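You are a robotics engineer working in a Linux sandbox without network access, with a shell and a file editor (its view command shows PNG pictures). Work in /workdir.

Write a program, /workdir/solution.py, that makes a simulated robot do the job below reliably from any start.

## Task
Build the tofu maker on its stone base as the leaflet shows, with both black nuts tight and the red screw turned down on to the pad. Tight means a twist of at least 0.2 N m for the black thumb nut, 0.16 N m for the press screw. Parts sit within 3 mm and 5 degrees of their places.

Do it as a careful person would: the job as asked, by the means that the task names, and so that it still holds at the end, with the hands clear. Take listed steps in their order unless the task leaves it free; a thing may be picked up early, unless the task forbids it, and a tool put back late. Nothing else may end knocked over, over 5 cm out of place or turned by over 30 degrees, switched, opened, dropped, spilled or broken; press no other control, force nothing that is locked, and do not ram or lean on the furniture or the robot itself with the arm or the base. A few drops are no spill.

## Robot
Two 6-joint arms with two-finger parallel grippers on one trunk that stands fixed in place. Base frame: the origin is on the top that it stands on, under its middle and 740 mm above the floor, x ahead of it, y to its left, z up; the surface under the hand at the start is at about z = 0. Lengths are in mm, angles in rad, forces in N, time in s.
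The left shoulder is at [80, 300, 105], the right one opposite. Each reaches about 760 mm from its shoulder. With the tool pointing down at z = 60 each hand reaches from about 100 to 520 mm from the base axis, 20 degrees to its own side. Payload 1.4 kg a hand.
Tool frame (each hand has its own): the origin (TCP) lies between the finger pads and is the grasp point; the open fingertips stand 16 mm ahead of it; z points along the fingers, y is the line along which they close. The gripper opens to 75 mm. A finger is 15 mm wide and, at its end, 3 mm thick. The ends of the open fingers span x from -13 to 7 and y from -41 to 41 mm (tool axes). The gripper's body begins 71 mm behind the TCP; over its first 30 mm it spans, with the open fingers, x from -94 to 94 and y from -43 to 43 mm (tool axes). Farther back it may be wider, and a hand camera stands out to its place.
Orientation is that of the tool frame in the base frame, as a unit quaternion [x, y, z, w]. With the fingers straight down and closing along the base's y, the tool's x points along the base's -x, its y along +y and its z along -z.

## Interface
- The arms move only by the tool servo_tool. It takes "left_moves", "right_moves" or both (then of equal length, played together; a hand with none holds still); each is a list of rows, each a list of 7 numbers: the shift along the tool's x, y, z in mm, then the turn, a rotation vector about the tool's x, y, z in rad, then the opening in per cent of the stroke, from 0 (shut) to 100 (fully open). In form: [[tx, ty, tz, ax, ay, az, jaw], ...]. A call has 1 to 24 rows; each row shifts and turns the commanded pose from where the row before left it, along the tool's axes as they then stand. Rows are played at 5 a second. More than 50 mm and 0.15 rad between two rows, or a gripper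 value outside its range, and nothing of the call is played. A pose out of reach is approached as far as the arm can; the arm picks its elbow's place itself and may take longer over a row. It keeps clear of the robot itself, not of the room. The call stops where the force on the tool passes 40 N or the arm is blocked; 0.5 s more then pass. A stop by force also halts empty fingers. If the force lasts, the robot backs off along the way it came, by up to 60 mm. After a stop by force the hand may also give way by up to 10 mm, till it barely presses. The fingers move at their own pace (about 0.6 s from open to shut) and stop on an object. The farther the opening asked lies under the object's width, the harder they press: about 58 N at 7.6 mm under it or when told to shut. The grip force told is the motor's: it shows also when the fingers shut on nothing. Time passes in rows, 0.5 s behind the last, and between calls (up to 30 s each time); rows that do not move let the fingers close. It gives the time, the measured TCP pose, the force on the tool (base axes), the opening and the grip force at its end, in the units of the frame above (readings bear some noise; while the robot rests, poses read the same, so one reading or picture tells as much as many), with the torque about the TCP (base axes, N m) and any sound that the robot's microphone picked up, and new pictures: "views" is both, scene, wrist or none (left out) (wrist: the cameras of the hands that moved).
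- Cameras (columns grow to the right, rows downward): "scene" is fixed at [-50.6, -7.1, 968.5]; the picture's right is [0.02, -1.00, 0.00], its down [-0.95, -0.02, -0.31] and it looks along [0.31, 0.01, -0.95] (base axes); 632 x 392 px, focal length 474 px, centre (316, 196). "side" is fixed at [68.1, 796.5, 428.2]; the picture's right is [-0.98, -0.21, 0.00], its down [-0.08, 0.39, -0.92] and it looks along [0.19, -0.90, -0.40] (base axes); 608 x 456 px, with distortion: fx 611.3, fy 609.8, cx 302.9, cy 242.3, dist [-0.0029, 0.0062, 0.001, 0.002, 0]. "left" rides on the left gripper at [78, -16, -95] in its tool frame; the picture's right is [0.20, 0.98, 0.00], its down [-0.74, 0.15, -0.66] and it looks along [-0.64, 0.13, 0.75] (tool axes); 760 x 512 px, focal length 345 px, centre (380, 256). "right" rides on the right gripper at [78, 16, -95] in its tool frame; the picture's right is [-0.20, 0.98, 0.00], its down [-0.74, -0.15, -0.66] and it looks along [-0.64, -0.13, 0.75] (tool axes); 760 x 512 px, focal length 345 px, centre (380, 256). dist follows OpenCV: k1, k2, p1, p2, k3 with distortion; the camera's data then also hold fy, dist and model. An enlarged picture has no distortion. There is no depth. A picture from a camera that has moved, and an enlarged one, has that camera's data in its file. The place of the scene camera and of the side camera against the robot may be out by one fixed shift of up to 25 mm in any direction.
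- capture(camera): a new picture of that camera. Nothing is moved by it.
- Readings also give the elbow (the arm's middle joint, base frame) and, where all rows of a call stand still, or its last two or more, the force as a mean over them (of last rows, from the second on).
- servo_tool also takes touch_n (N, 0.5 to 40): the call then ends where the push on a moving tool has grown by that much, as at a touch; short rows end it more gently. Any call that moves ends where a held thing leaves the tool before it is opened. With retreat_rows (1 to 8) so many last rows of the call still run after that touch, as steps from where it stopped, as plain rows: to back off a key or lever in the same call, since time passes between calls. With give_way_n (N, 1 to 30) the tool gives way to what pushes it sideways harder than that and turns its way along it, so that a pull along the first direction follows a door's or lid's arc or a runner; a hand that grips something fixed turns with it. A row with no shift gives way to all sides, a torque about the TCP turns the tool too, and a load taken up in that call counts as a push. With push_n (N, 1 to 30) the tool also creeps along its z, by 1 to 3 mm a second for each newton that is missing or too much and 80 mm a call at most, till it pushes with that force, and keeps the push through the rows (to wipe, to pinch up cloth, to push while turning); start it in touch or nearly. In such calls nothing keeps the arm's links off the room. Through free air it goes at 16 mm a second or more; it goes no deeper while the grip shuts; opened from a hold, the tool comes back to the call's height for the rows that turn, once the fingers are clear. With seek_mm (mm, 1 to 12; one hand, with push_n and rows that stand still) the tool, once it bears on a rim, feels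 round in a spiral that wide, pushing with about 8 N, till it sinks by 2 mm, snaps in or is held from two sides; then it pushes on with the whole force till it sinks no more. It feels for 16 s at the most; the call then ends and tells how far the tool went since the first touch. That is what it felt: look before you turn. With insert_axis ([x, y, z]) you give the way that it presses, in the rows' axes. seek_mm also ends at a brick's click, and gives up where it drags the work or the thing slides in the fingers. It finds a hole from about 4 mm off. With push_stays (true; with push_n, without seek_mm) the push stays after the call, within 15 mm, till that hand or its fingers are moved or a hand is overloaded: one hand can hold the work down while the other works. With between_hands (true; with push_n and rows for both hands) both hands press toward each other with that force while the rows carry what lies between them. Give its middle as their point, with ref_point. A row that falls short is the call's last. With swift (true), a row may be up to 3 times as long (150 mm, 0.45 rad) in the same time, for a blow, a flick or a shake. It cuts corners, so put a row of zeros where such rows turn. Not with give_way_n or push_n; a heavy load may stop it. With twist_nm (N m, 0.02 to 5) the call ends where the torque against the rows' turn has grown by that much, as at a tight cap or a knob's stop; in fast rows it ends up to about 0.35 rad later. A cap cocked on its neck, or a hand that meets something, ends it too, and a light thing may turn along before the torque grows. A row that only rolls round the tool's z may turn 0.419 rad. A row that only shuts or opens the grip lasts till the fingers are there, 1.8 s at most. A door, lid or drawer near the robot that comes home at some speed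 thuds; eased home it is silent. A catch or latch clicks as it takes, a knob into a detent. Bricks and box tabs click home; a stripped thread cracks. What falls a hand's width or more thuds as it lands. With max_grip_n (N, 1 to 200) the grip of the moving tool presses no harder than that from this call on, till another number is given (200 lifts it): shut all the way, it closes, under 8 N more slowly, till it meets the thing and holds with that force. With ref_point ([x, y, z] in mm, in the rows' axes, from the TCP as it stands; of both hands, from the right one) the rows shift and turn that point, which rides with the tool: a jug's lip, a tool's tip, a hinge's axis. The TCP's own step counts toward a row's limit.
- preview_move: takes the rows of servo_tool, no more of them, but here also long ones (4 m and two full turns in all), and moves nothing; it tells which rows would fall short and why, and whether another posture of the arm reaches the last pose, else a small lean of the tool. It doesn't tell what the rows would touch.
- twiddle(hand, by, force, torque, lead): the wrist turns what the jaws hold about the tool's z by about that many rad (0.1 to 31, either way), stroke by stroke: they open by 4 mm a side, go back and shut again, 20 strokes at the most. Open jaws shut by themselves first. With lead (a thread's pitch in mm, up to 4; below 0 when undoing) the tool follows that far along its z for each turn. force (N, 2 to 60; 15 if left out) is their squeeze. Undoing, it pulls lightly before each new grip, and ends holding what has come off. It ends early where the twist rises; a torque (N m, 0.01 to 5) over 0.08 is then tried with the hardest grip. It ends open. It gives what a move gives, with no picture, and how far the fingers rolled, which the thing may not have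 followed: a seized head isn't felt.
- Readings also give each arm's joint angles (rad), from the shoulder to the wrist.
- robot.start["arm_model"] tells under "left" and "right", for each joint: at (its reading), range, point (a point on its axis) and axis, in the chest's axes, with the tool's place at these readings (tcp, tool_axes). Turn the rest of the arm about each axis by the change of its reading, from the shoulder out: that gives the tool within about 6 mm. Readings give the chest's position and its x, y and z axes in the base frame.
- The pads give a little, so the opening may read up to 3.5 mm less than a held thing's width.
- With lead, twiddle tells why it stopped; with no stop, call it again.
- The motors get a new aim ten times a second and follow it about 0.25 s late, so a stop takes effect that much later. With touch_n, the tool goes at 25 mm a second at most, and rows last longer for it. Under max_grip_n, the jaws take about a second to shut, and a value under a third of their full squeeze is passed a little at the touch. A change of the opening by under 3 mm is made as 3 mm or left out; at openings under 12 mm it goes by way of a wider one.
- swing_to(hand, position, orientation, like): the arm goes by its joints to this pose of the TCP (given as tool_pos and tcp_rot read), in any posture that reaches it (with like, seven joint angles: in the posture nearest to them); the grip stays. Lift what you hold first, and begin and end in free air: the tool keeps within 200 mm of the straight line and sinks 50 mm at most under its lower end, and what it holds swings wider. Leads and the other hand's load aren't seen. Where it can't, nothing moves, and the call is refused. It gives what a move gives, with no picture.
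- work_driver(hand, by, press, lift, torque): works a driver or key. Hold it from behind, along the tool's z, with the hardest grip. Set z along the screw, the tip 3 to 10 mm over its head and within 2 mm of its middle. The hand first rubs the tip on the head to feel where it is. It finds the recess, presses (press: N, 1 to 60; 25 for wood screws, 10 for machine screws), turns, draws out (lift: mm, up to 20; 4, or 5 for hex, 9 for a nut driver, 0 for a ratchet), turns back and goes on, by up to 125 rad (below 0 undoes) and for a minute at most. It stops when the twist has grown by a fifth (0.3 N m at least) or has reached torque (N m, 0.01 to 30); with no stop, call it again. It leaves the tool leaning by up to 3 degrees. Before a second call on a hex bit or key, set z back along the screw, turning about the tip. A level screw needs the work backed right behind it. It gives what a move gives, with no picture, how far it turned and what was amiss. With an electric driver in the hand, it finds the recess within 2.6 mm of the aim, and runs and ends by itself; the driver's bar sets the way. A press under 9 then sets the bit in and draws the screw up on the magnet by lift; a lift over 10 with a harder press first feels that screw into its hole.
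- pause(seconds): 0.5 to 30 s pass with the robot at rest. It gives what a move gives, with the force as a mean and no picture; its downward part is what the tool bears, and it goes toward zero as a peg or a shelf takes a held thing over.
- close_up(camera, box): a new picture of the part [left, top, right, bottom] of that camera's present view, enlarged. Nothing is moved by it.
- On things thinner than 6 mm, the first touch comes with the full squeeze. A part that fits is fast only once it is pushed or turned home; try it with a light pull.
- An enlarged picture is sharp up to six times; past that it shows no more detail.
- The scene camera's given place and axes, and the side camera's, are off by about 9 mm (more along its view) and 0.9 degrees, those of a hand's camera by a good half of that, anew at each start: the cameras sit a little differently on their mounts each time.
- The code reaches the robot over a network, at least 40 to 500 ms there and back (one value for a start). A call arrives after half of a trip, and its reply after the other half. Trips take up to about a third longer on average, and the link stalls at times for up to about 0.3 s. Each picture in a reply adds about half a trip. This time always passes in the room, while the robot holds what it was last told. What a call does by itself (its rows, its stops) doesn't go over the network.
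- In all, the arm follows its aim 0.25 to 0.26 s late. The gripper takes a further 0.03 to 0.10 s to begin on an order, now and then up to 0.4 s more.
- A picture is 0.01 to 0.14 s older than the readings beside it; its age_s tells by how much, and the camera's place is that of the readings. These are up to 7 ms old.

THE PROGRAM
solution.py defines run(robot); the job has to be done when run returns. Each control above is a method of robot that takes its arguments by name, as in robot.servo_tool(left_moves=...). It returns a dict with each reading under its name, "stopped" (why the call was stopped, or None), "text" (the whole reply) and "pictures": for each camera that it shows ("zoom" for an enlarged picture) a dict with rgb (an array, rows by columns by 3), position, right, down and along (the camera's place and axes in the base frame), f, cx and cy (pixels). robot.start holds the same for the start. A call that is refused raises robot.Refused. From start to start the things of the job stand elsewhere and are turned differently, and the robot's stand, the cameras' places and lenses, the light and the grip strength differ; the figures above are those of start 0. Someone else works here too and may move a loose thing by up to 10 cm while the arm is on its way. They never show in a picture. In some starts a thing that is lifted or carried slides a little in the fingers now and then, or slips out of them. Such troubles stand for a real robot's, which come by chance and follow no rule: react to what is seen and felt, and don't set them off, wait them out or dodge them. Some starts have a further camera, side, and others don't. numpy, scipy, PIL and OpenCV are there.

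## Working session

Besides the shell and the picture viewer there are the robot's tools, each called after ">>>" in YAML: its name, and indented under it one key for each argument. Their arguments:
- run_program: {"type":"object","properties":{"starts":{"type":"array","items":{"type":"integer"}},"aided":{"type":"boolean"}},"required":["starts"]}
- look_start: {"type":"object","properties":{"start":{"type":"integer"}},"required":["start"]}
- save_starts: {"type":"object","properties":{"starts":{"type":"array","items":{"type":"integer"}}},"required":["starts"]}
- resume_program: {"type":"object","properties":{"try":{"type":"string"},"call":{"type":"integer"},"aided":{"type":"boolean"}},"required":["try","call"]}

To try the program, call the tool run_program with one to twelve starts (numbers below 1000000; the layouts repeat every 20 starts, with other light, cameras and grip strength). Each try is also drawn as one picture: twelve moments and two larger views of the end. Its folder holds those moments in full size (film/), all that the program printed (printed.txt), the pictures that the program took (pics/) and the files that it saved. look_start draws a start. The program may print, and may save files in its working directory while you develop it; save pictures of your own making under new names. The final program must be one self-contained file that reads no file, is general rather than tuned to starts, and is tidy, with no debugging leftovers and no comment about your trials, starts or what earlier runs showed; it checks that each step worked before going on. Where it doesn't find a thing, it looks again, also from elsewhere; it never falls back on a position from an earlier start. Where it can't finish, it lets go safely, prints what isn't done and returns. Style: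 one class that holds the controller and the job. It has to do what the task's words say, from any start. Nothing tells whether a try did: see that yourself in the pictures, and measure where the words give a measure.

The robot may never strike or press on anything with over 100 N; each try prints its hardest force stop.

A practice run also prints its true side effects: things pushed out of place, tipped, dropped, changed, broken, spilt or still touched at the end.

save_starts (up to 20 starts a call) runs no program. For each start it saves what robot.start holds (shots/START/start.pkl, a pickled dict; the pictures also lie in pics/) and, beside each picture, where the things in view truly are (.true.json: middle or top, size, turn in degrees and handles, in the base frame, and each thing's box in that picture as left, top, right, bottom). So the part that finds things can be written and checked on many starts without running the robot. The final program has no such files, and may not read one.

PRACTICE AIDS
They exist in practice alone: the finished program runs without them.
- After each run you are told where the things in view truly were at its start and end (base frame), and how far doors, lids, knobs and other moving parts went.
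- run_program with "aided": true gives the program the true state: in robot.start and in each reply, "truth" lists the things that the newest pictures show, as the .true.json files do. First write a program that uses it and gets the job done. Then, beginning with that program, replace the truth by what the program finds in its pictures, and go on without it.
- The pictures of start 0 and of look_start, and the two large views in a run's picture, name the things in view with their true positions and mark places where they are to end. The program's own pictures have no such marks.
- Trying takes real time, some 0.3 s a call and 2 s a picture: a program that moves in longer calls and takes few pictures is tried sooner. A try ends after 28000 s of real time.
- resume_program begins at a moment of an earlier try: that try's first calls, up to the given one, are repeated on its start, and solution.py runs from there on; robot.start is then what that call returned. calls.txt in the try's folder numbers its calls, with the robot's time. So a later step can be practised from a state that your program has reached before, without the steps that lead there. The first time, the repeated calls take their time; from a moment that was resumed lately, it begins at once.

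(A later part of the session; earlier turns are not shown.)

```bash
cd /workdir && cat src/f_find*
```

```text
# ---------------------------------------------------------------- finding things in a picture
# A picture is redrawn from straight above at the height of a part's top, where that top has one known outline.

CELL_MM = 1.5


def rays_to(view, pixels, height):
    """Where the rays through pixels meet a level."""
    camera = world(view.frame)
    rays = np.c_[(pixels - view.centre) / view.f, np.ones(len(pixels))] @ camera[:3, :3].T
    return camera[:3, 3] + rays * ((height - camera[2, 3]) / rays[:, 2:])


def from_above(view, height, low, high):
    """The picture on a grid at one level, rows along x, and the cells that it shows sharply enough."""
    x, y = np.meshgrid(*(np.arange(low[k], high[k], CELL_MM) for k in (0, 1)), indexing="ij")
    camera = world(view.frame)
    points = apply(inverse(camera), np.dstack([x, y, np.full_like(x, height)]))
    pixel = project(view, points)
    grain = points[..., 2] / view.f * np.linalg.norm(points, axis=2) / max(camera[2, 3] - height, 1)
    shown = (points[..., 2] > 30) & (pixel > 1).all(2) & (pixel < view.size - 2).all(2) & (grain < 4)
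    image = sample(view.smooth, pixel)
    fine = np.clip(2 * (1 - grain / CELL_MM) - 0.6, 0, 1)[..., None]
    if fine[shown].any():
        image += fine * (sample(cv2.GaussianBlur(view.smooth, (0, 0), 1.2), pixel) - image)
    return image.astype(np.float32), shown


def tints(image):
    """Colours as logarithms: red against green, blue against green, and green."""
    red, green, blue = np.moveaxis(np.log(image + 8.0), -1, 0)
    return np.stack([red - green, blue - green, green], -1)


def table_tint(view):
    """The commonest colour among the plain spots of the table's level."""
    image, shown = from_above(view, 0, (40, -340), (480, 440))
    tint = tints(image)
    plain = tint[shown & (np.abs(tint - cv2.blur(tint, (15, 15))).max(2) < 0.04) & (tint[..., 2] > 4)][::7]
    if len(plain) < 100:
        return None
    guesses = plain[::len(plain) // 50]
    near = np.abs(plain[None, :, :2] - guesses[:, None, :2]).max(2) < 0.04
    return np.median(plain[near[near.sum(1).argmax()]], axis=0)


def looks(level, length, width, period, *colours):
    """A part's top: its height and size, the turn that it looks the same after, and its colours. Each colour is a
    range of tints, as they differ from the table's."""
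    return SimpleNamespace(level=level, size=np.array([length, width]), period=period * DEG, colours=np.array(colours))


LIGHT_WOOD = ((0.08, 0.24), (-0.27, -0.10), (-0.3, 0.4))
GLARE = ((-0.05, 0.10), (-0.45, 0.20), (0.2, 0.7))
BARE = looks(0, 0, 0, 0, ((-0.03, 0.03), (-0.03, 0.03), (-0.7, 0.3)))
TOPS = {"base": looks(32, 250, 130, 180, ((0.02, 0.08), (0.06, 0.12), (-0.5, 0.0))),
        "beam": looks(20, 246, 30, 180, ((0.24, 0.44), (-0.22, -0.02), (-0.9, -0.2))),
        "board": looks(32, 148, 22, 180, LIGHT_WOOD),
        "plate": looks(12, 108, 60, 180, ((-0.04, 0.09), (0.01, 0.2), (0.1, 0.7))),
        "long wall": looks(60, 170, 12, 180, LIGHT_WOOD),
        "short wall": looks(60, 120, 12, 180, ((0.24, 0.34), (-0.33, -0.18), (-0.5, 0.2))),
        "screw": looks(70, 36, 36, 60, ((0.45, 1.3), (-0.15, 0.12), (-1.3, 0.1))),
        "pad": looks(16, 22, 22, 0, ((0.1, 0.34), (-0.7, -0.4), (-0.8, 0.4)), GLARE),
        "nut": looks(16, 22, 22, 0, ((0.0, 0.12), (0.0, 0.12), (-1.3, -0.25)))}


def likeness(tint, colours):
    """How much each tint is like one of some colours, from 0 to 1."""
    low, high = np.moveaxis(np.array(colours), -1, 0)
    excess = np.maximum(np.maximum(low - tint[..., None, :], tint[..., None, :] - high), 0) / (0.035, 0.035, 0.1)
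    return np.exp(-0.5 * dot(excess, excess)).max(-1)


def edge_layers(image):
    """For each of eight directions, how clear an edge with that normal lies near each cell."""
    gx, gy = (cv2.Scharr(image, cv2.CV_32F, *way, scale=1 / 32) for way in ((0, 1), (1, 0)))
    channel = np.argmax(gx ** 2 + gy ** 2, axis=2)[..., None]
    gx, gy = (np.take_along_axis(slope, channel, 2)[..., 0] / (image.mean(2) + 40) for slope in (gx, gy))
    strength, angle = 1 - 1 / (1 + (gx ** 2 + gy ** 2) / 0.04 ** 2), np.arctan2(gy, gx)
    layers = [strength * np.maximum(np.cos(2 * angle - k * np.pi / 4), 0) ** 4 for k in range(8)]
    layers = [cv2.blur(cv2.dilate(layer.astype(np.float32), np.ones((3, 3))), (2, 2)) for layer in layers]
    return np.array([layer - 0.6 * cv2.blur(layer, (21, 21)) for layer in layers])


def top_marks(kind):
    """Points on a top's outline with their normals' angles and weights, points inside it, and points round it."""
    shape, top = SHAPES[kind], TOPS[kind]
    on_top = (np.abs(shape.point[:, 2] - top.level) < 0.1) & (np.abs(shape.tangent[:, 2]) < 0.1) & (shape.length > 2)
    points, angles = shape.point[on_top, :2], np.arctan2(shape.tangent[on_top, 0], -shape.tangent[on_top, 1])
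    bins = np.round(angles / (np.pi / 4)).astype(int) % 4
    weights = np.bincount(bins)[bins] ** -0.7
    chosen = np.searchsorted(np.cumsum(weights), (np.arange(48) + 0.5) / 48 * weights.sum())
    inside = np.array([(x, y) for x in np.linspace(-0.42, 0.42, 8) for y in (-0.2, 0.2)]) * top.size
    ring = np.c_[np.cos(np.arange(16) * np.pi / 8), np.sin(np.arange(16) * np.pi / 8)]
    return points[chosen], angles[chosen], inside, ring / np.abs(ring).max(1, keepdims=True) * (top.size / 2 + 12)


def top_guesses(view, table, kind, foot, low, high):
    """The places within a region where a picture looks like a part that stands at the height foot, best first."""
    top = TOPS[kind]
    rim = int(np.hypot(*(top.size / 2 + 14)) / CELL_MM) + 2
    origin = np.asarray(low) - rim * CELL_MM
    image, shown = from_above(view, foot + top.level, origin, np.asarray(high) + rim * CELL_MM)
    tint = tints(image) - table
    alike, bare = (likeness(tint, look.colours).astype(np.float32) * shown for look in (top, BARE))
    window = int(max(top.size[1], 24) * 0.8 / CELL_MM)
    fill = cv2.blur(alike, (window, window))[rim:-rim:2, rim:-rim:2]
    cells = np.argwhere(fill > 0.2)
    cells = cells[np.argsort(-fill[fill > 0.2])[:int(3e5 / top.size[0] ** 0.8)]] * 2 + rim
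    if not len(cells):
        return []
    stride = np.array([shown.shape[1], 1])
    layers, flat = edge_layers(image) * shown, (cells @ stride)[:, None]
    points, angles, inside, around = top_marks(kind)
    yaws = np.arange(0, top.period + 1e-6, 7 / top.size[0] + 0.03 * (top.size[0] < 50))
    scores = []
    for yaw in yaws:
        at_edge, at_inside, at_around = (np.round(marks @ turn(Z * yaw)[:2, :2].T / CELL_MM).astype(int) @ stride
                                         for marks in (points, inside, around))
        at_edge += np.round((angles + yaw) / (np.pi / 8)).astype(int) % 8 * shown.size
        scores.append(layers.take(flat + at_edge).mean(1) + 0.5 * alike.take(flat + at_inside).mean(1)
                      + 0.3 * (bare - 0.5 * alike).take(flat + at_around).mean(1))
    best, score = yaws[np.argmax(scores, axis=0)], np.max(scores, axis=0)
    guesses = []
    while len(guesses) < 40 and score.max() > 0.5:
        k = score.argmax()
        guesses.append(flat_pose(*(origin + cells[k] * CELL_MM), foot, best[k]))
        score[np.abs(cells - cells[k]).max(1) * CELL_MM < 8] = 0
    return guesses


def top_colour(view, table, place, kind):
    """How much a part's top has its own colour in a picture, and how much of what lies round it is bare table."""
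    shares = []
    for marks, look in zip(top_marks(kind)[2:], (TOPS[kind], BARE)):
        points = apply(place, np.c_[marks, np.full(len(marks), TOPS[kind].level + 1)])
        pixels = pixels_of(view, points)
        shown = (pixels > 0).all(1) & (pixels < view.size - 1).all(1) & ~hidden(points, world(view.frame)[:3, 3], view.hands)
        alike = likeness(tints(sample(view.smooth, pixels[:, None])[:, 0]) - table, look.colours)
        shares.append(alike @ shown / max(shown.sum(), len(marks) / 2))
    return shares


# ---------------------------------------------------------------- finding a part however it lies

SIDES = [turn(axis * angle * DEG) for axis, angle in ((X, 0), (X, 90), (X, -90), (Y, 90), (Y, -90), (X, 180))]

# Each part's colour on all of its faces, in the light or in the shade.
SHADED_WOOD = ((0.12, 0.35), (-0.45, -0.14), (-1.4, 0.4))
COATS = {"base": ((0.02, 0.12), (0.03, 0.12), (-0.7, 0.0)), "beam": ((0.24, 0.46), (-0.24, -0.04), (-1.7, -0.2)),
         "board": SHADED_WOOD, "plate": ((-0.04, 0.15), (-0.03, 0.2), (0.15, 0.7)), "long wall": SHADED_WOOD,
         "short wall": ((0.24, 0.46), (-0.52, -0.18), (-1.7, 0.2)), "screw": ((0.45, 1.3), (-0.18, 0.12), (-1.9, 0.1)),
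         "pad": ((0.1, 0.43), (-1.0, -0.45), (-1.9, 0.4)), "nut": ((0.0, 0.14), (-0.05, 0.12), (-2.4, -0.7))}


def covered(view, shape, place):
    """Which pixels of a view a shape covers."""
    mask = np.zeros(view.rgb.shape[:2], np.uint8)
    for skin in shape.skins:
        points = apply(inverse(world(view.frame)) @ place, skin)
        pixels = project(view, points[points[:, 2] > 10]).round().astype(np.int32)
        if len(pixels) > 2:
            cv2.fillConvexPoly(mask, cv2.convexHull(pixels), 1)
    return cv2.dilate(mask, np.ones((5, 5))) > 0


def colour_evidence(view, kind, known):
    """For each pixel, how much its colour speaks for or against a part other than the known (kind, pose) pairs."""
    table = table_tint(view)
    if table is None:
        return np.zeros(view.rgb.shape[:2], np.float32)
    tint = tints(view.smooth) - table
    evidence = (1.5 * likeness(tint, [COATS[kind]]) - 0.5).astype(np.float32)
    for other, place in known:
        mask = covered(view, SHAPES[other], place)
        evidence[mask] = np.maximum(evidence[mask], 0) * (1 - likeness(tint[mask], [COATS[other]]))
    for part in view.hands:
        evidence[covered(view, part.shape, world(part))] = 0
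    evidence[[0, -1]] = evidence[:, [0, -1]] = 0
    return evidence


def colour_score(views, shape, poses):
    """How much of the views' evidence a shape covers at each of many poses; evidence against it in one view outweighs
    that for it in the others."""
    points = shape.inner @ np.swapaxes(poses[:, :3, :3], 1, 2) + poses[:, None, :3, 3]
    values = np.array([sample(view.evidence, pixels_of(view, points)) for view in views])
    rays = np.array([unit(world(view.frame)[:3, 3] - points.mean(1)) for view in views])
    rays = np.einsum("vni,nij->vnj", rays, poses[:, :3, :3]) / shape.inner.std(0)
    areas = np.linalg.norm(rays, axis=2) * shape.inner.std(0).min()
    low = points[..., 2].min(1)
    values = np.where(values.min(0) < -0.3, values.min(0), values)
    return (values.mean(2) * areas).mean(0) - np.maximum(low / 1000, -low / 30)


def likely_poses(views, shape, region, draws, count):
    """A few poses, drawn at random within a region and bred on, in which a shape covers the views' evidence."""
    middle, size = shape.ball
    spots = draws.uniform((*region[0], 0), (*region[1], 1), (200000, 3))
    spots[:, 2] = 140 * spots[:, 2] ** 2
    values = np.array([sample(view.evidence, pixels_of(view, spots.reshape(-1, 100, 3))).ravel() for view in views])
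    odds = np.maximum(values.mean(0), 0) ** 2 * (values.min(0) > -0.3) + 1e-9
    tilts = draws.normal(size=(6000, 3)) * draws.exponential(0.15, (6000, 1))
    turns = Rotation.from_rotvec(draws.uniform(0, 2 * np.pi, (6000, 1)) * Z) * Rotation.from_rotvec(tilts)
    turns = turns.as_matrix() @ draws.choice(SIDES, 6000)
    spots = draws.choice(spots, 6000, p=odds / odds.sum())
    flock = poses_from(turns, spots - np.einsum("nij,nj->ni", turns, draws.choice(shape.inner, 6000)))
    flock = flock[np.argsort(-colour_score(views, shape, flock))]
    for kept, jitter in zip((300, 250, 200, 150, 100, 100, 100, 100), np.geomspace(0.25, 0.03, 8)):
        steps = draws.normal(size=(kept, 20, 6)) * jitter * np.linspace(0, 1.5, 20)[:, None]
        steps = steps.reshape(-1, 6) * np.repeat([min(size, 50), 1], 3)
        brood = poses_from(Rotation.from_rotvec(steps[:, 3:]).as_matrix(), middle + steps[:, :3]) @ pose(-middle)
        brood = np.repeat(flock[:kept], 20, axis=0) @ brood
        scores = colour_score(views, shape, brood).reshape(kept, 20)
        flock = brood[scores.argmax(1) + 20 * np.arange(kept)][np.argsort(-scores.max(1))]
    picks = []
    for place in flock:
        if len(picks) < count and not any(same_lie(shape, place, other) for other in picks):
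            picks.append(place)
    return picks


def poses_from(turns, places):
    poses = np.tile(np.eye(4), (len(turns), 1, 1))
    poses[:, :3, :3], poses[:, :3, 3] = turns, places
    return poses


def same_lie(shape, a, b):
    """Tells whether a shape lies much the same at two poses; a small one is round."""
    middle, size = shape.ball
    return (np.linalg.norm(apply(a, middle) - apply(b, middle)) < min(0.5 * size, 12) and a[:3, 2] @ b[:3, 2] > 0.93
            and (size < 50 or abs(a[:3, 0] @ b[:3, 0]) > 0.98))
```

```bash
cd /workdir && cat src/g_core*
```

```text
# ---------------------------------------------------------------- the controller and the job

EVERY_WAY = range(0, 360, 15)


def holding(width, height, entry, spins=(0, 180), leans=(0, 10, 20, 35), shifts=(0,), free_at=0, home=4, gape=14, stir=10):
    """How a part is held and set in: its width, the TCP's height in it, how high over its place it first meets
    something, the turns that it looks the same after, the hand's leans and shifts along it, how high over its place it
    is let go, under what height nothing can hold it up any more, how far the fingers open to let it go, and how
    widely it may be slid about on what holds it up."""
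    grips = [(0.05 * abs(lean - leans[0]) + 0.02 * abs(shift - shifts[0]), hand_pose((shift, 0, height), 0, lean * DEG))
             for lean in leans for shift in shifts]
    return SimpleNamespace(width=width, entry=entry, grips=grips, free_at=free_at, home=home, gape=gape, stir=stir,
                           spins=[flat_pose(0, 0, 0, spin * DEG) for spin in spins])


HOLDS = {"plate": holding(60, 20, 9, leans=(0, -10, -18, 10, 30), shifts=(0, -12, -22)),
         "long wall": holding(12, 53, 12, leans=(0, 10, 20, 35, -10, -20), shifts=(0, 20, -20), home=3),
         "short wall": holding(12, 58, 60, leans=(15, 22, 30), shifts=(0, -10), free_at=4, home=7.5, gape=6, stir=4),
         "board": holding(22, 32, 12, home=5),
         "pad": holding(28, 20, 8, EVERY_WAY),
         "beam": holding(30, 20, 34, leans=(15, 22, 30, 37), shifts=(0, -30, 30, -60)),
         "nut": holding(25.5, 22, 14, EVERY_WAY, (30, 22, 40), (-5,), free_at=7, home=11),
         "screw": holding(39, 66, 34, range(0, 360, 60), (35, 28, 21, 43, 51), (-3,), free_at=9.5, home=14)}

# A thread's pitch, the squeeze (N) that runs it down, and the twist (N m) that it is tightened to.
THREADS = {"nut": SimpleNamespace(pitch=1.25, squeeze=25, tight=0.35),
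           "screw": SimpleNamespace(pitch=3.0, squeeze=12, tight=0.32)}

KIT = ["base", "beam", "board", "plate", "long wall", "long wall", "short wall", "short wall", "screw", "pad", "nut", "nut"]

# Where on the table parts are looked for, and the spots that the hands look at when one is not found.
WORKSPACE = ((60, -380), (560, 430))
LOOKOUTS = [(300, 320), (340, 140), (190, 140), (200, -40), (400, -60), (300, -250), (450, 130), (190, -180)]
PARKS = {hand: hand_pose((290, side * 370, 225), side * 10 * DEG, 22 * DEG) for hand, side in (("left", 1), ("right", -1))}

# The share of a thing's edges that a picture must show: to go on believing in it, and to take it as found.
SEEN, FOUND = 0.42, 0.56
MAST = new_frame(np.eye(4), None, hull_shape(box_corners((-55, -55, 0), (55, 55, 100)), box_corners((-80, -30, 0), (30, 30, 400))))
LEVEL = spread(3, 3, 0.2, 0.3, 0.3, 2)
ON_TABLE = spread(0.15, 0.15, 0.02, 0.02, 0.02, 0.08)
IN_HAND = spread(0.4, 0.1, 0.4, 0.15, 0.6, 0.15)


class Trouble(Exception):
    """A step cannot be finished."""


class TofuBuilder:
    def __init__(self, robot):
        self.robot = robot
        self.cov = np.zeros((0, 0))
        self.draws = np.random.default_rng(0)
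        self.things = []
        self.lost = []
        self.holders = []
        self.fences = []
        self.extent = np.zeros(3)
        self.first_scene, self.first_known = None, []
        self.arms = [new_arm(robot.start, hand) for hand in ("left", "right")]
        self.left, self.right = self.arms
        for arm in self.arms:
            self.enrol(arm, np.diag(ERROR_SIGMA ** 2))
        self.scene = new_frame(camera_pose(robot.start["pictures"]["scene"]))
        self.enrol(self.scene, spread(11, 11, 15, 0.7, 0.7, 0.7))
        self.note(robot.start)

    # ------------------------------------------------------------ what is believed
    # One Kalman filter holds the arms' errors, the scene camera's pose and the poses of all things.

    def enrol(self, owner, cov):
        owner.block = slice(len(self.cov), len(self.cov) + len(cov))
        self.cov = block_diag(self.cov, cov)

    def loosen(self, owner, cov):
        self.cov[owner.block, owner.block] += cov

    def add_thing(self, kind, place, cov):
        thing = new_frame(place, None, SHAPES[kind], 0.5)
        vars(thing).update(kind=kind, placed=False, share=0.0, misses=0, fall=None, checked=False, levels=[0.0])
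        self.enrol(thing, cov)
        self.things.append(thing)
        return thing

    def named(self, kind, placed=None):
        return [thing for thing in self.things if thing.kind == kind and placed in (None, thing.placed)]

    def relocate(self, thing, place, cov, parent=None):
        """Starts a thing's estimate afresh."""
        thing.local, thing.parent = place, parent
        self.cov[thing.block, :] = self.cov[:, thing.block] = 0
        self.loosen(thing, cov)

    def tie(self, thing, place, play):
        """Starts a thing's estimate afresh at a place on the base, which holds it there within some play."""
        base = self.named("base")[0]
        effect = carrier(inverse(base.local) @ place)
        thing.local = place
        self.cov[thing.block, :] = effect @ self.cov[base.block, :]
        self.cov[:, thing.block] = self.cov[:, base.block] @ effect.T
        self.loosen(thing, play)

    def note(self, reply):
        """Takes in the readings of a reply."""
        for arm in self.arms:
            read = read_joints(reply, arm.hand)
            angles = solve_joints(arm.linkage, read_pose(reply, arm.hand), read)
            angles = read if angles is None else angles
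            change = angles - arm.angles
            arm.angles, arm.way = angles, np.clip(arm.way + change / (0.12 * DEG), -1, 1)
            kept = np.ones(len(arm.error))
            kept[PLAY] = np.exp(-np.abs(change) / (2 * DEG) - 0.15 * (np.abs(change).max() > 1e-5))
            self.cov[arm.block, :] *= kept[:, None]
            self.cov[:, arm.block] *= kept
            self.loosen(arm, np.diag((1 - kept ** 2) * ERROR_SIGMA ** 2 + np.abs(change).max() * ERROR_DRIFT ** 2))
            set_error(arm, arm.error * kept)
            arm.opening = reply[arm.hand + "_opening"]
            arm.force, arm.torque = (np.array(reply[arm.hand + key]) for key in ("_wrist_force", "_ft_torque"))
            for finger, side in zip(arm.fingers, (1, -1)):
                finger.local = pose(Y * side * arm.opening / 2)

    def view_of(self, picture, camera):
        return new_view(picture, camera, [part for arm in self.arms for part in arm.fingers + [arm.palm]])

    def effect_on(self, frames):
        """How the frames' poses change with the filter's state."""
        effect = np.zeros((6 * len(frames), len(self.cov)))
        for i, frame in enumerate(frames):
            arm = next((arm for arm in self.arms if arm.tool is frame), None)
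            effect[6 * i:6 * i + 6, (arm or frame).block] = error_effect(arm) if arm else np.eye(6)
        return effect

    def match(self, views, bodies, eye, start, search=0.0, widest=10):
        """The best fit of bodies to views from a start; with search, also from that many sigmas off. Changes nothing."""
        frames, blockers = [eye] + bodies, self.things
        homes = [frame.local for frame in frames]
        effect = self.effect_on(frames)
        prior = effect @ self.cov @ effect.T + 1e-10 * np.eye(len(effect))
        best = None
        others = likely_steps(views[0], bodies, blockers, frames, prior * search ** 2, self.draws) if search else []
        for start in [start] + others:
            for frame, home, step in zip(frames, homes, np.resize(start, (len(frames), 6))):
                frame.local = nudged(home, step)
            cov = fit(views, bodies, blockers, frames, prior, 4 if start.any() else widest, homes)
            shares, amounts = np.array([support(look_for(views, [body], blockers, 3)) for body in bodies]).T
            moved = np.concatenate([between(home, frame.local) for home, frame in zip(homes, frames)])
            merit = np.sqrt(amounts) @ np.maximum(shares - 0.3, 0) - 0.02 * moved @ np.linalg.solve(prior, moved)
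            if best is None or merit > best.merit:
                best = SimpleNamespace(merit=merit, shares=shares, amounts=amounts, moved=moved, cov=cov,
                                       prior=prior, effect=effect)
        for frame, home in zip(frames, homes):
            frame.local = home
        return best

    def observe(self, views, widest=10):
        """Fits the things to one camera's views and updates the belief; gives the things that are where expected."""
        eye = views[0].frame.parent or views[0].frame
        lying = [thing for thing in self.things if thing.parent is None and thing.fall is None]
        bodies = [thing for thing in lying if sum(outline(view, thing, self.things).weight.sum() for view in views) > 4]
        for thing in lying:
            thing.share = 0.0
            self.loosen(thing, ON_TABLE)
        if not bodies:
            return []
        found = self.match(views, bodies, eye, np.zeros(6), 0, widest)
        unsure = np.sqrt(np.diag(found.prior)[3:6]).max() > 1 * DEG
        if unsure or np.average(found.shares, weights=found.amounts + 1e-6) < 0.55:
            found = self.match(views, bodies, eye, found.moved, 1.2 if unsure else 2.5)
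        if eye is not self.scene and found.shares.max() > FOUND:
            for body, share in zip(bodies, found.shares):
                body.misses = 0 if share > SEEN else body.misses + (share < 0.25)
        while True:
            for body, share in zip(bodies, found.shares):
                body.share = share
            if found.shares.min() >= SEEN:
                break
            keep = found.shares >= min(SEEN, found.shares.min() + 0.15)
            bodies = [body for body, kept in zip(bodies, keep) if kept]
            if not bodies:
                return []
            found = self.match(views, bodies, eye, found.moved.reshape(-1, 6)[np.r_[True, keep]])
        gain = np.linalg.solve(found.prior, found.effect @ self.cov).T
        self.cov += gain @ (found.cov - found.prior) @ gain.T
        self.cov = (self.cov + self.cov.T) / 2
        self.correct(gain @ found.moved)
        return bodies

    def trial_fit(self, views, thing, start, prior, widest=10):
        """How well a thing alone fits views from a start, and where. Changes nothing."""
        home, thing.local = thing.local, start
        blockers = [body for body in self.things if body is not thing] + [thing]
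        cov = fit(views, [thing], blockers, [thing], prior, widest)
        share, amount = support(look_for(views, [thing], blockers, 3))
        place, thing.local = thing.local, home
        return SimpleNamespace(share=share, amount=amount, place=place, cov=cov)

    def track(self, arm):
        """Fits what a hand holds to its newest picture; searches farther where it has slid in the fingers."""
        thing = arm.held
        best = self.trial_fit([arm.view], thing, thing.local, thing.slack + carried(IN_HAND, thing.local))
        if best.share < thing.usual - 0.07:
            prior = carried(spread(3, 0.5, 3, 1, 4, 1), thing.local)
            slides = [pose((x, 0, z), turn(Y * tip * DEG)) for x in (-7, 0, 7) for z in (-6, 0, 6, 12) for tip in (-10, 0, 10)]
            slid = max((self.trial_fit([arm.view], thing, slide @ thing.local, prior) for slide in slides), key=lambda t: t.share)
            best = slid if slid.share > max(best.share + 0.04, FOUND) else best
        if best.share >= SEEN:
            thing.local, thing.slack = best.place, best.cov
        thing.share = best.share
        thing.usual += 0.5 * (max(thing.share, 0.6) - thing.usual)

    def correct(self, step):
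        for frame in self.things + [self.scene]:
            frame.local = nudged(frame.local, step[frame.block])
        for arm in self.arms:
            set_error(arm, arm.error + step[arm.block])

    def calibrate(self, arm):
        """Finds how the hand camera sits on its mount, from the open fingers in its first picture."""
        views = [new_view(self.robot.start["pictures"][arm.hand], arm.camera)]
        mount, prior = arm.camera.local, spread(4, 4, 8, 0.35, 0.35, 0.35)
        trials = []
        for shift in [np.zeros(3)] + [way * axis for axis in np.diag([5.0, 5, 10]) for way in (1, -1)]:
            arm.camera.local = nudged(mount, np.r_[shift, 0, 0, 0])
            fit(views, arm.fingers, [], [arm.camera], prior, 12, [mount])
            trials.append((support(look_for(views, arm.fingers, [], 3))[0], arm.camera.local))
        share, arm.camera.local = max(trials, key=lambda trial: trial[0])
        if share < SEEN:
            raise Trouble("the %s camera does not show the fingers" % arm.hand)

    # ------------------------------------------------------------ moving

    def play(self, arm, aims, rest=0, look=False, **options):
        """Sends joint aims to the robot as rows, then rest rows that stand still; tells whether the twist stopped it."""
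        poses = [arm.command]
        for aim in aims:
            goal = arm.command if aim is None else forward(arm.linkage, aim)[0]
            poses += straight(poses[-1], goal, 45.0, 0.145)
        poses += poses[-1:] * rest
        rows = [[*map(float, between(a, b)), float(100 * arm.jaw / STROKE)] for a, b in zip(poses, poses[1:])]
        for first in range(0, len(rows), 24):
            last = min(first + 24, len(rows))
            views = {"views": "wrist"} if look and last == len(rows) else {}
            reply = self.robot.servo_tool(**{arm.hand + "_moves": rows[first:last]}, **views, **options)
            arm.command = poses[last]
            self.note(reply)
            stopped = reply["stopped"] or ("out of reach" if "approached as far as" in reply["text"] else None)
            if stopped:
                arm.command = read_pose(reply, arm.hand)
                if "the measured one" not in reply["text"]:
                    arm.command = nearest_on(poses[first:last + 1], arm.command)
            if arm.held and ("left the tool" in reply["text"] or arm.opening < HOLDS[arm.held.kind].width - 6):
                self.forget(self.release(arm, 0))
                raise Trouble("the %s slipped out of the %s hand" % (self.lost[-1].kind, arm.hand))
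            if stopped and "twist_nm" in options and "torque" in stopped:
                return True
            if stopped:
                raise Trouble("the %s arm was stopped: %s" % (arm.hand, stopped))
        if look:
            arm.view = self.view_of(reply["pictures"][arm.hand], arm.camera)
            if arm.held:
                self.track(arm)
            self.observe([arm.view])
        return False

    def release(self, arm, fall):
        """Notes that what a hand held is free, and may have fallen that far; gives the thing."""
        thing, arm.held = arm.held, None
        self.relocate(thing, world(thing), spread(3, 3, 3, 3, 3, 3))
        thing.fall = fall
        return thing

    def follow(self, arm, path, pace=30.0, look=False, free=True):
        """Moves along a path of joint readings. In free air, learns how far the joints rest from their aims."""
        start = arm.angles
        aims = aims_for(arm, paced(arm, path, pace))
        self.play(arm, aims, rest=1 if look else 0, look=look)
        if free:
            learn_lag(arm, start, aims[-1], path[-1] - path[-2])

    def glide(self, arm, goal, pace=20.0, **options):
        """Moves the tool straight to a true pose."""
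        path = path_through(arm, straight(arm.tool.local, goal), arm.angles)
        if path is None:
            raise Trouble("a pose is out of the %s arm's reach" % arm.hand)
        self.follow(arm, path, pace, **options)

    def look(self, arm):
        self.play(arm, [], rest=1, look=True)

    def set_jaw(self, arm, opening, rest=1, **options):
        arm.jaw = opening
        self.play(arm, [], rest=1 + rest, **options)

    # ------------------------------------------------------------ keeping clear

    def clearance(self, arm, angles, opening, skip=None, load=None, limit=30.0, floor=-99.0):
        """How near hand, wrist and load come to anything, the arm's own foot and a floor included, up to the limit."""
        T = true_pose(arm, angles)
        parts = [(finger.shape, T @ pose(Y * side * opening / 2)) for finger, side in zip(arm.fingers, (1, -1))]
        parts += [(PALM, T), (arm.lens.shape, T)] + ([(load.shape, T @ load.local)] if load else [])
        joints = apply(arm.foot, forward(arm.linkage, angles)[1])
        limbs = np.vstack([np.linspace(joints[2], joints[3], 7), joints[4:]])
        skins = [apply(place, shape.skin) for shape, place in parts]
        skin, foot = np.vstack(skins), joints[0] * (1, 1, 0)
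        limit = min(limit, np.vstack(skins[2:])[:, 2].min(), skin[:, 2].min() - floor,
                    distance_to_line(skin, foot, foot + Z * joints[1, 2]) - 64, distance_to_line(skin, *joints[1:3]) - 50)
        for body in self.things + self.holders + self.fences + [MAST]:
            if body.parent is None and body is not skip:
                limit = distance_to(body.shape, apply(inverse(body.local), limbs), limit + 45) - 45
                for shape, place in parts:
                    limit = distance_between(body.shape, body.local, shape, place, limit)
        return limit

    def lifted(self, arm, place, height, near):
        """The readings with the tool straight above a pose, leaning outward no more than it has to."""
        outward = unit((place[:3, 3] - arm.linkage.point[0]) * (1, 1, 0))
        for margin in (min(3 * DEG, joint_room(arm, near) - 0.3 * DEG), 0.0):
            for lean in np.arange(0, 60, 4) * DEG:
                goal = pose((*place[:2, 3], height), turn(cross(outward, Z) * lean) @ place[:3, :3])
                angles = angles_for(arm, goal, near, margin)
                if angles is not None:
                    return angles
        return None

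    def rise(self, arm, angles, height):
        """The path straight up from a posture, or None."""
        place, path = true_pose(arm, angles), [angles]
        for level in np.arange(height, place[2, 3] + 5, -20.0)[::-1]:
            path.append(self.lifted(arm, place, level, path[-1]))
            if path[-1] is None:
                return None
        return path

    def lift(self, arm, by, look=False):
        path = self.rise(arm, arm.angles, arm.tool.local[2, 3] + by)
        if path is None:
            raise Trouble("the %s hand cannot rise" % arm.hand)
        self.follow(arm, np.array(path), 10, look)

    def floor(self):
        """The height that a hand keeps above on its way: that of the tallest thing whose place may be unknown."""
        known = any(np.trace(self.cov[base.block, base.block][:2, :2]) < 8 ** 2 for base in self.named("base"))
        return 70.0 if known else POST_TOP + 8

    def route(self, arm, goal, opening):
        """The three legs of a clear way to the goal readings: up, across and down, as low as can be; or None."""
        ends = [true_pose(arm, angles)[2, 3] for angles in (arm.angles, goal)]
        best = (-np.inf, None)
        for height in [0] + list(np.arange(max(ends), 340, 25.0)):
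            up, down = self.rise(arm, arm.angles, height), self.rise(arm, goal, height)
            if up and down:
                count = int(np.abs(down[-1] - up[-1]).max() / (2.5 * DEG)) + 2
                across = list(np.linspace(up[-1], down[-1], count))
                least = 18.0
                for angles in across[::-1]:
                    least = self.clearance(arm, angles, opening, None, arm.held, least, self.floor())
                    if least < best[0] + 1:
                        break
                if least >= best[0] + 1:
                    best = (least, (up, across, down[::-1]))
                if least >= 17:
                    break
        return best[1] if best[0] >= 3 else None

    def go(self, arm, goal, jaw=None, look=False):
        """Goes to a true pose by a clear way, setting the fingers once it has risen."""
        angles, jaw = angles_for(arm, goal), arm.jaw if jaw is None else jaw
        if angles is None:
            raise Trouble("a pose is out of the %s arm's reach" % arm.hand)
        legs = self.route(arm, angles, max(arm.opening, jaw))
        if legs is None and goal is not PARKS[arm.hand]:
            self.park(arm)
            legs = self.route(arm, angles, max(arm.opening, jaw))
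        if legs is None:
            raise Trouble("the %s arm finds no clear way" % arm.hand)
        for leg, last in zip(legs, (False, len(legs[2]) < 2, True)):
            if len(leg) > 1:
                self.follow(arm, np.array([arm.angles] + leg[1:]), 25.0 if arm.held else 35.0, look and last)
            arm.jaw = jaw

    def park(self, arm):
        if np.linalg.norm(PARKS[arm.hand][:3, 3] - arm.tool.local[:3, 3]) > 40:
            self.go(arm, PARKS[arm.hand])

    def travel(self, arm, goal, jaw=None):
        """Parks the other hand, goes to a true pose and looks."""
        self.park(self.right if arm is self.left else self.left)
        self.go(arm, goal, jaw, look=True)
```

```bash
cd /workdir && cat src/h_find*
```

```text
    # ------------------------------------------------------------ finding and checking

    def missing(self):
        kinds = list(KIT)
        for thing in self.things:
            kinds.remove(thing.kind)
        return kinds

    def forget(self, thing):
        self.things = [other for other in self.things if other is not thing]
        self.lost.append(thing)

    def scene_view(self):
        """The scene camera's whole view, put together from four enlarged pictures."""
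        high, wide = (size // 2 for size in self.robot.start["pictures"]["scene"]["rgb"].shape[:2])
        tiles = [[self.robot.close_up(camera="scene", box=[x, y, x + wide, y + high])["pictures"]["zoom"]
                  for x in (0, wide)] for y in (0, high)]
        whole = np.vstack([np.hstack([tile["rgb"] for tile in row]) for row in tiles])
        return self.view_of(dict(tiles[0][0], rgb=whole), self.scene)

    def overlaps(self, kind, place):
        """Tells whether a part at a place would stand in or on a known thing."""
        sunk = shifted(place, -Z * 3)
        return any(distance_between(other.shape, other.local, SHAPES[kind], sunk, 0) < -1.5
                   for other in self.things if other.parent is None)

    def best_guess(self, view, table, kind, guesses):
        """The guess that fits a view best as a part of a kind, if any is good enough."""
        body, best = new_frame(None, None, SHAPES[kind], 0.5), (0, None)
        for guess in itertools.islice((guess for guess in guesses if not self.overlaps(kind, guess)), 7):
            trial = self.trial_fit([view], body, guess, spread(3, 3, 2, 0.5, 0.5, 3), 6)
            colour, bare = top_colour(view, table, trial.place, kind)
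            merit = trial.share + 0.3 * colour + 0.2 * bare
            log("   guess", kind, trial.place[:3, 3], "%.2f %.0f %.2f %.2f" % (trial.share, trial.amount, colour, bare))
            if trial.share > 0.48 and trial.amount > 5 and colour > 0.45 and merit > max(best[0], 0.8):
                best = (merit, best[1]) if self.overlaps(kind, trial.place) else (merit, trial.place)
        return best[1]

    def discover(self, view):
        """Looks in a view for the parts that are missing, and takes those found into the belief."""
        table, count = table_tint(view), len(self.things)
        for kind in dict.fromkeys(self.missing()) if table is not None else []:
            foot, unsure, tilt = (7, 4, 1.2) if kind in HOLDERS else (0, 0.1, 0.05)
            guesses = top_guesses(view, table, kind, foot, *WORKSPACE)
            while kind in self.missing():
                place = self.best_guess(view, table, kind, guesses)
                if place is None:
                    break
                self.add_thing(kind, levelled(place, foot), spread(30, 30, unsure, tilt, tilt, 6))
        if len(self.things) > count:
            self.observe([view], 3)
            self.things = self.things[:count] + [thing for thing in self.things[count:] if thing.share >= SEEN]

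    def viewpoints(self, arm, place, earlier):
        """Poses from which a hand's camera sees a place from aslant, each with a cost. That is higher from afar, along
        the place's axes, and from the side of an earlier view."""
        target = place[:3, 3]
        out, used = target - arm.linkage.point[0], [unit(world(view.frame)[:3, 3] - target) for view in earlier]
        for veer, lean, side, up in itertools.product(np.arange(-75, 76, 15) * DEG, (12, 22, 32), (0, -0.5, 0.5), (0.25, 0.1, 0.4)):
            tool = hand_pose((0, 0, 0), np.arctan2(out[1], out[0]) + veer, lean * DEG)
            camera = tool @ arm.camera.local
            back = camera[:3, :3] @ -unit((side, -up, 1))
            cost = (abs(veer) + 1.5 * abs(wrap(yaw_of(tool) - yaw_of(place) - 45 * DEG, 90 * DEG)) + lean / 200 + 2 * abs(side)
                    + 0.2 * abs(up - 0.25) + sum(5 * max(0.9 - np.linalg.norm(back - way), 0) for way in used))
            for distance in range(200, 401, 20):
                goal = shifted(tool, target + back * distance - camera[:3, 3])
                if goal[2, 3] > self.floor() + 25:
                    yield cost + distance / 60 + 3 * ((arm is self.left) != (target[1] > -100)), arm, goal

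    def view_from_aslant(self, place, earlier=()):
        """Looks at a place, if it can be with the hand on its side of the table; gives the view."""
        options = [option for arm in self.arms for option in self.viewpoints(arm, place, earlier)]
        for _, arm, goal in sorted(options, key=lambda option: option[0]):
            angles = angles_for(arm, goal, None, 5 * DEG)
            if angles is not None and self.clearance(arm, angles, STROKE, None, None, 18, self.floor()) >= 18:
                self.travel(arm, goal, 45)
                return arm.view
        raise Trouble("no hand can get a view of a place")

    def search(self):
        """Looks from more and more places till all parts are found."""
        for arm in self.arms:
            self.park(arm)
        self.first_scene = self.scene_view()
        self.discover(self.first_scene)
        self.first_scene = frozen(self.first_scene)
        for spot in self.draws.permutation(LOOKOUTS):
            if not self.missing():
                break
            view = self.view_from_aslant(flat_pose(*spot, 20, self.draws.uniform(0, np.pi / 2)))
            self.discover(self.scene_view())
            self.discover(view)
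        if self.missing():
            raise Trouble("not found: " + ", ".join(self.missing()))
        self.first_known = self.known()

    def refit(self, views, thing, fall):
        """The best fit of a thing in views, anywhere near its last place or up to so far under it."""
        top = thing.local
        starts = [shifted(top, -Z * depth) for depth in np.linspace(0, fall, int(abs(fall) / 5) + 1)]
        trials = [self.trial_fit(views, thing, start, spread(2, 2, 2, 1.5, 1.5, 2), 6) for start in starts]
        if max(trial.share for trial in trials) < 0.68:
            for start in starts[::-2]:
                thing.local = start
                for step in likely_steps(views[-1], [thing], self.things, [thing], spread(8, 8, 3, 4, 3, 6), self.draws, 3):
                    trials.append(self.trial_fit(views, thing, nudged(start, step), spread(3, 3, 3, 3, 3, 3), 5))
        thing.local = top
        best = max(trials, key=lambda trial: np.sqrt(trial.amount) * (trial.share - 0.35))
        log("INSPECT", thing.kind, "%.2f %.0f" % (best.share, best.amount), d6(gap(top, best.place)), [round(float(t.share), 2) for t in trials])
        return best

    def settled(self, views, thing, free):
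        """A fit as good as the free one with the thing level at a height that it may rest at, or None."""
        for start in (levelled(free.place, height) for height in thing.levels):
            miss = gap(start, free.place)
            if abs(miss[2]) < 4.5 and np.linalg.norm(miss[3:]) < 6 * DEG:
                trial = self.trial_fit(views, thing, start, LEVEL, 6)
                log("  level", "%.2f" % trial.share, d6(miss))
                if trial.share > free.share - 0.04:
                    return trial
        return None

    def inspect(self, thing):
        """Looks at a thing that was let go, fell or was not seen, and fits it afresh; gives the view that shows it.
        Forgets the thing if it is not there."""
        fall, views = min(thing.fall, thing.local[2, 3]), []
        while len(views) < 3:
            view = self.view_from_aslant(shifted(thing.local @ pose(thing.shape.ball[0] * 0.7), -Z * fall / 2), views)
            views.append(frozen(view))
            free = self.refit(views, thing, fall)
            level = self.settled(views, thing, free)
            best = level or free
            if best.share > (FOUND - 0.04 if len(views) > 1 else FOUND + 0.06 if level else 1):
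                thing.placed = thing.placed and self.sits(best.place, thing.kind, thing.local, 4)
                self.relocate(thing, best.place, LEVEL if level else spread(2, 2, 1, 1, 1, 2))
                thing.fall, thing.misses, thing.checked = None, 0, True
                self.observe([view], 3)
                return view
        if thing.placed and support(look_for(views, [thing], self.things, 3))[0] > 0.3:
            thing.fall, thing.misses = None, 0
        else:
            self.forget(thing)
        return None

    def known(self):
        return [(thing.kind, world(thing)) for thing in self.things]

    def marked(self, view, kind):
        """A view kept as it is now, with its evidence for a part of a kind."""
        view = frozen(view)
        view.evidence = colour_evidence(view, kind, self.known())
        return view

    def hunt(self, views, sharp, thing, region):
        """Fits of a part, however it lies, to the colours in views and to the edges in the sharp ones; the best first."""
        def tried(start):
            trial = self.trial_fit(sharp, thing, start, spread(3, 3, 3, 6, 6, 6), 8)
            trial.colour = colour_score(views, thing.shape, trial.place[None])[0]
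            trial.merit = np.sqrt(trial.amount * max(trial.colour + 0.1, 0)) * (trial.share - 0.3)
            log("   hunt", trial.place[:3, 3], trial.place[:3, 2], "%.2f %.0f %.2f" % (trial.share, trial.amount, trial.colour))
            return trial

        starts = likely_poses(views, thing.shape, region, self.draws, 12 if thing.shape.ball[1] > 30 else 24)
        trials = sorted(map(tried, starts), key=lambda trial: -trial.merit)
        trials += [tried(trial.place @ pose(2 * thing.shape.ball[0], SIDES[-1])) for trial in trials[:3]]
        return sorted(trials, key=lambda trial: -trial.merit)

    def follow_lead(self, scene, thing, spot):
        """Looks at a spot from three sides for a lost part; gives its fit, or None."""
        views, best, region = [], None, spot[:2] + np.array([[-1], [1]]) * (thing.shape.ball[1] + 50)
        while len(views) < 3:
            views.append(self.marked(self.view_from_aslant(pose(spot), views), thing.kind))
            best = self.hunt([scene] + views, views, thing, region)[0]
            log("LEAD", len(views), best.place[:3, 3], best.place[:3, 2], "%.2f %.0f %.2f" % (best.share, best.amount, best.colour))
            if best.share < 0.35 and best.colour < 0.2:
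                return None
            spot = apply(best.place, thing.shape.ball[0])
        return (self.settled(views, thing, best) or best) if best.share > FOUND - 0.04 else None

    def leads(self, scene, thing):
        """The spots at which the scene camera shows something like a lost part that was not there at first."""
        before = cv2.dilate(colour_evidence(self.first_scene, thing.kind, self.first_known), np.ones((5, 5)))
        scene.evidence = np.minimum(scene.evidence, 1 - np.maximum(before, 0))
        spots = []
        for trial in self.hunt([scene], [scene], thing, WORKSPACE):
            spot = apply(trial.place, thing.shape.ball[0])
            if trial.colour > 0.1 and all(np.linalg.norm(spot - other) > 60 for other in spots):
                spots.append(spot)
        return spots[:3]

    def recover(self, thing):
        """Finds a part that fell or was moved."""
        for arm in self.arms:
            self.park(arm)
        scene = self.marked(self.scene_view(), thing.kind)
        for spot in self.leads(scene, thing) + [np.minimum(thing.local[:3, 3], (np.inf, np.inf, 40))]:
            best = self.follow_lead(scene, thing, spot)
            if best:
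                self.relocate(thing, best.place, spread(2, 2, 1, 1, 1, 2))
                thing.fall, thing.misses, thing.checked, thing.placed = None, 0, True, False
                self.lost = [other for other in self.lost if other is not thing]
                self.things.append(thing)
                return
        raise Trouble("the %s is not found" % thing.kind)

    def confirm(self, thing, share):
        """Makes sure that the newest picture shows a thing where it is believed to be."""
        if thing.share < share:
            thing.fall = 0
            raise Trouble("the %s is not seen where it was" % thing.kind)

    def mark_surroundings(self):
        """Notes what raised parts stand in, and fences off the table beyond the kit, where other things stand."""
        for thing in self.things:
            place = levelled(thing.local, 0)
            known = any(np.linalg.norm(holder.local[:3, 3] - place[:3, 3]) < 15 for holder in self.holders)
            if thing.kind in HOLDERS and 3 < thing.local[2, 3] < 16 and thing.local[2, 2] > 0.99 and not known:
                self.holders.append(new_frame(place, None, HOLDERS[thing.kind]))
        far, side, _ = self.extent = np.vstack([apply(thing.local, thing.shape.skin) for thing in self.things] + [self.extent]).max(0)
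        front = [(far + x, y, z) for x, z in ((22, 0), (300, 0), (170, 265), (300, 265)) for y in (-400, 700)]
        self.fences = [new_frame(np.eye(4), None, hull_shape(front, box_corners((120, side + 40, 0), (far, side + 200, 75))))]

    def take_stock(self):
        """Frees the hands, and makes sure of every part whose place is in doubt."""
        for arm in self.arms:
            if arm.held:
                self.put_back(arm)
        for thing in list(self.things):
            if thing.misses >= 3 and thing.fall is None:
                thing.fall = 0
            if thing.fall is not None:
                self.inspect(thing)
        while self.lost:
            self.recover(self.lost[0])
        self.mark_surroundings()

    def survey(self):
        """Finds the kit, and learns from it how far off each arm's readings are."""
        self.search()
        self.view_from_aslant(self.on_base(0, 0, 50))
        walls = self.named("long wall") + self.named("short wall")
        self.view_from_aslant(pose(np.mean([wall.local[:3, 3] for wall in walls], axis=0) + Z * 30, walls[0].local[:3, :3]))
```

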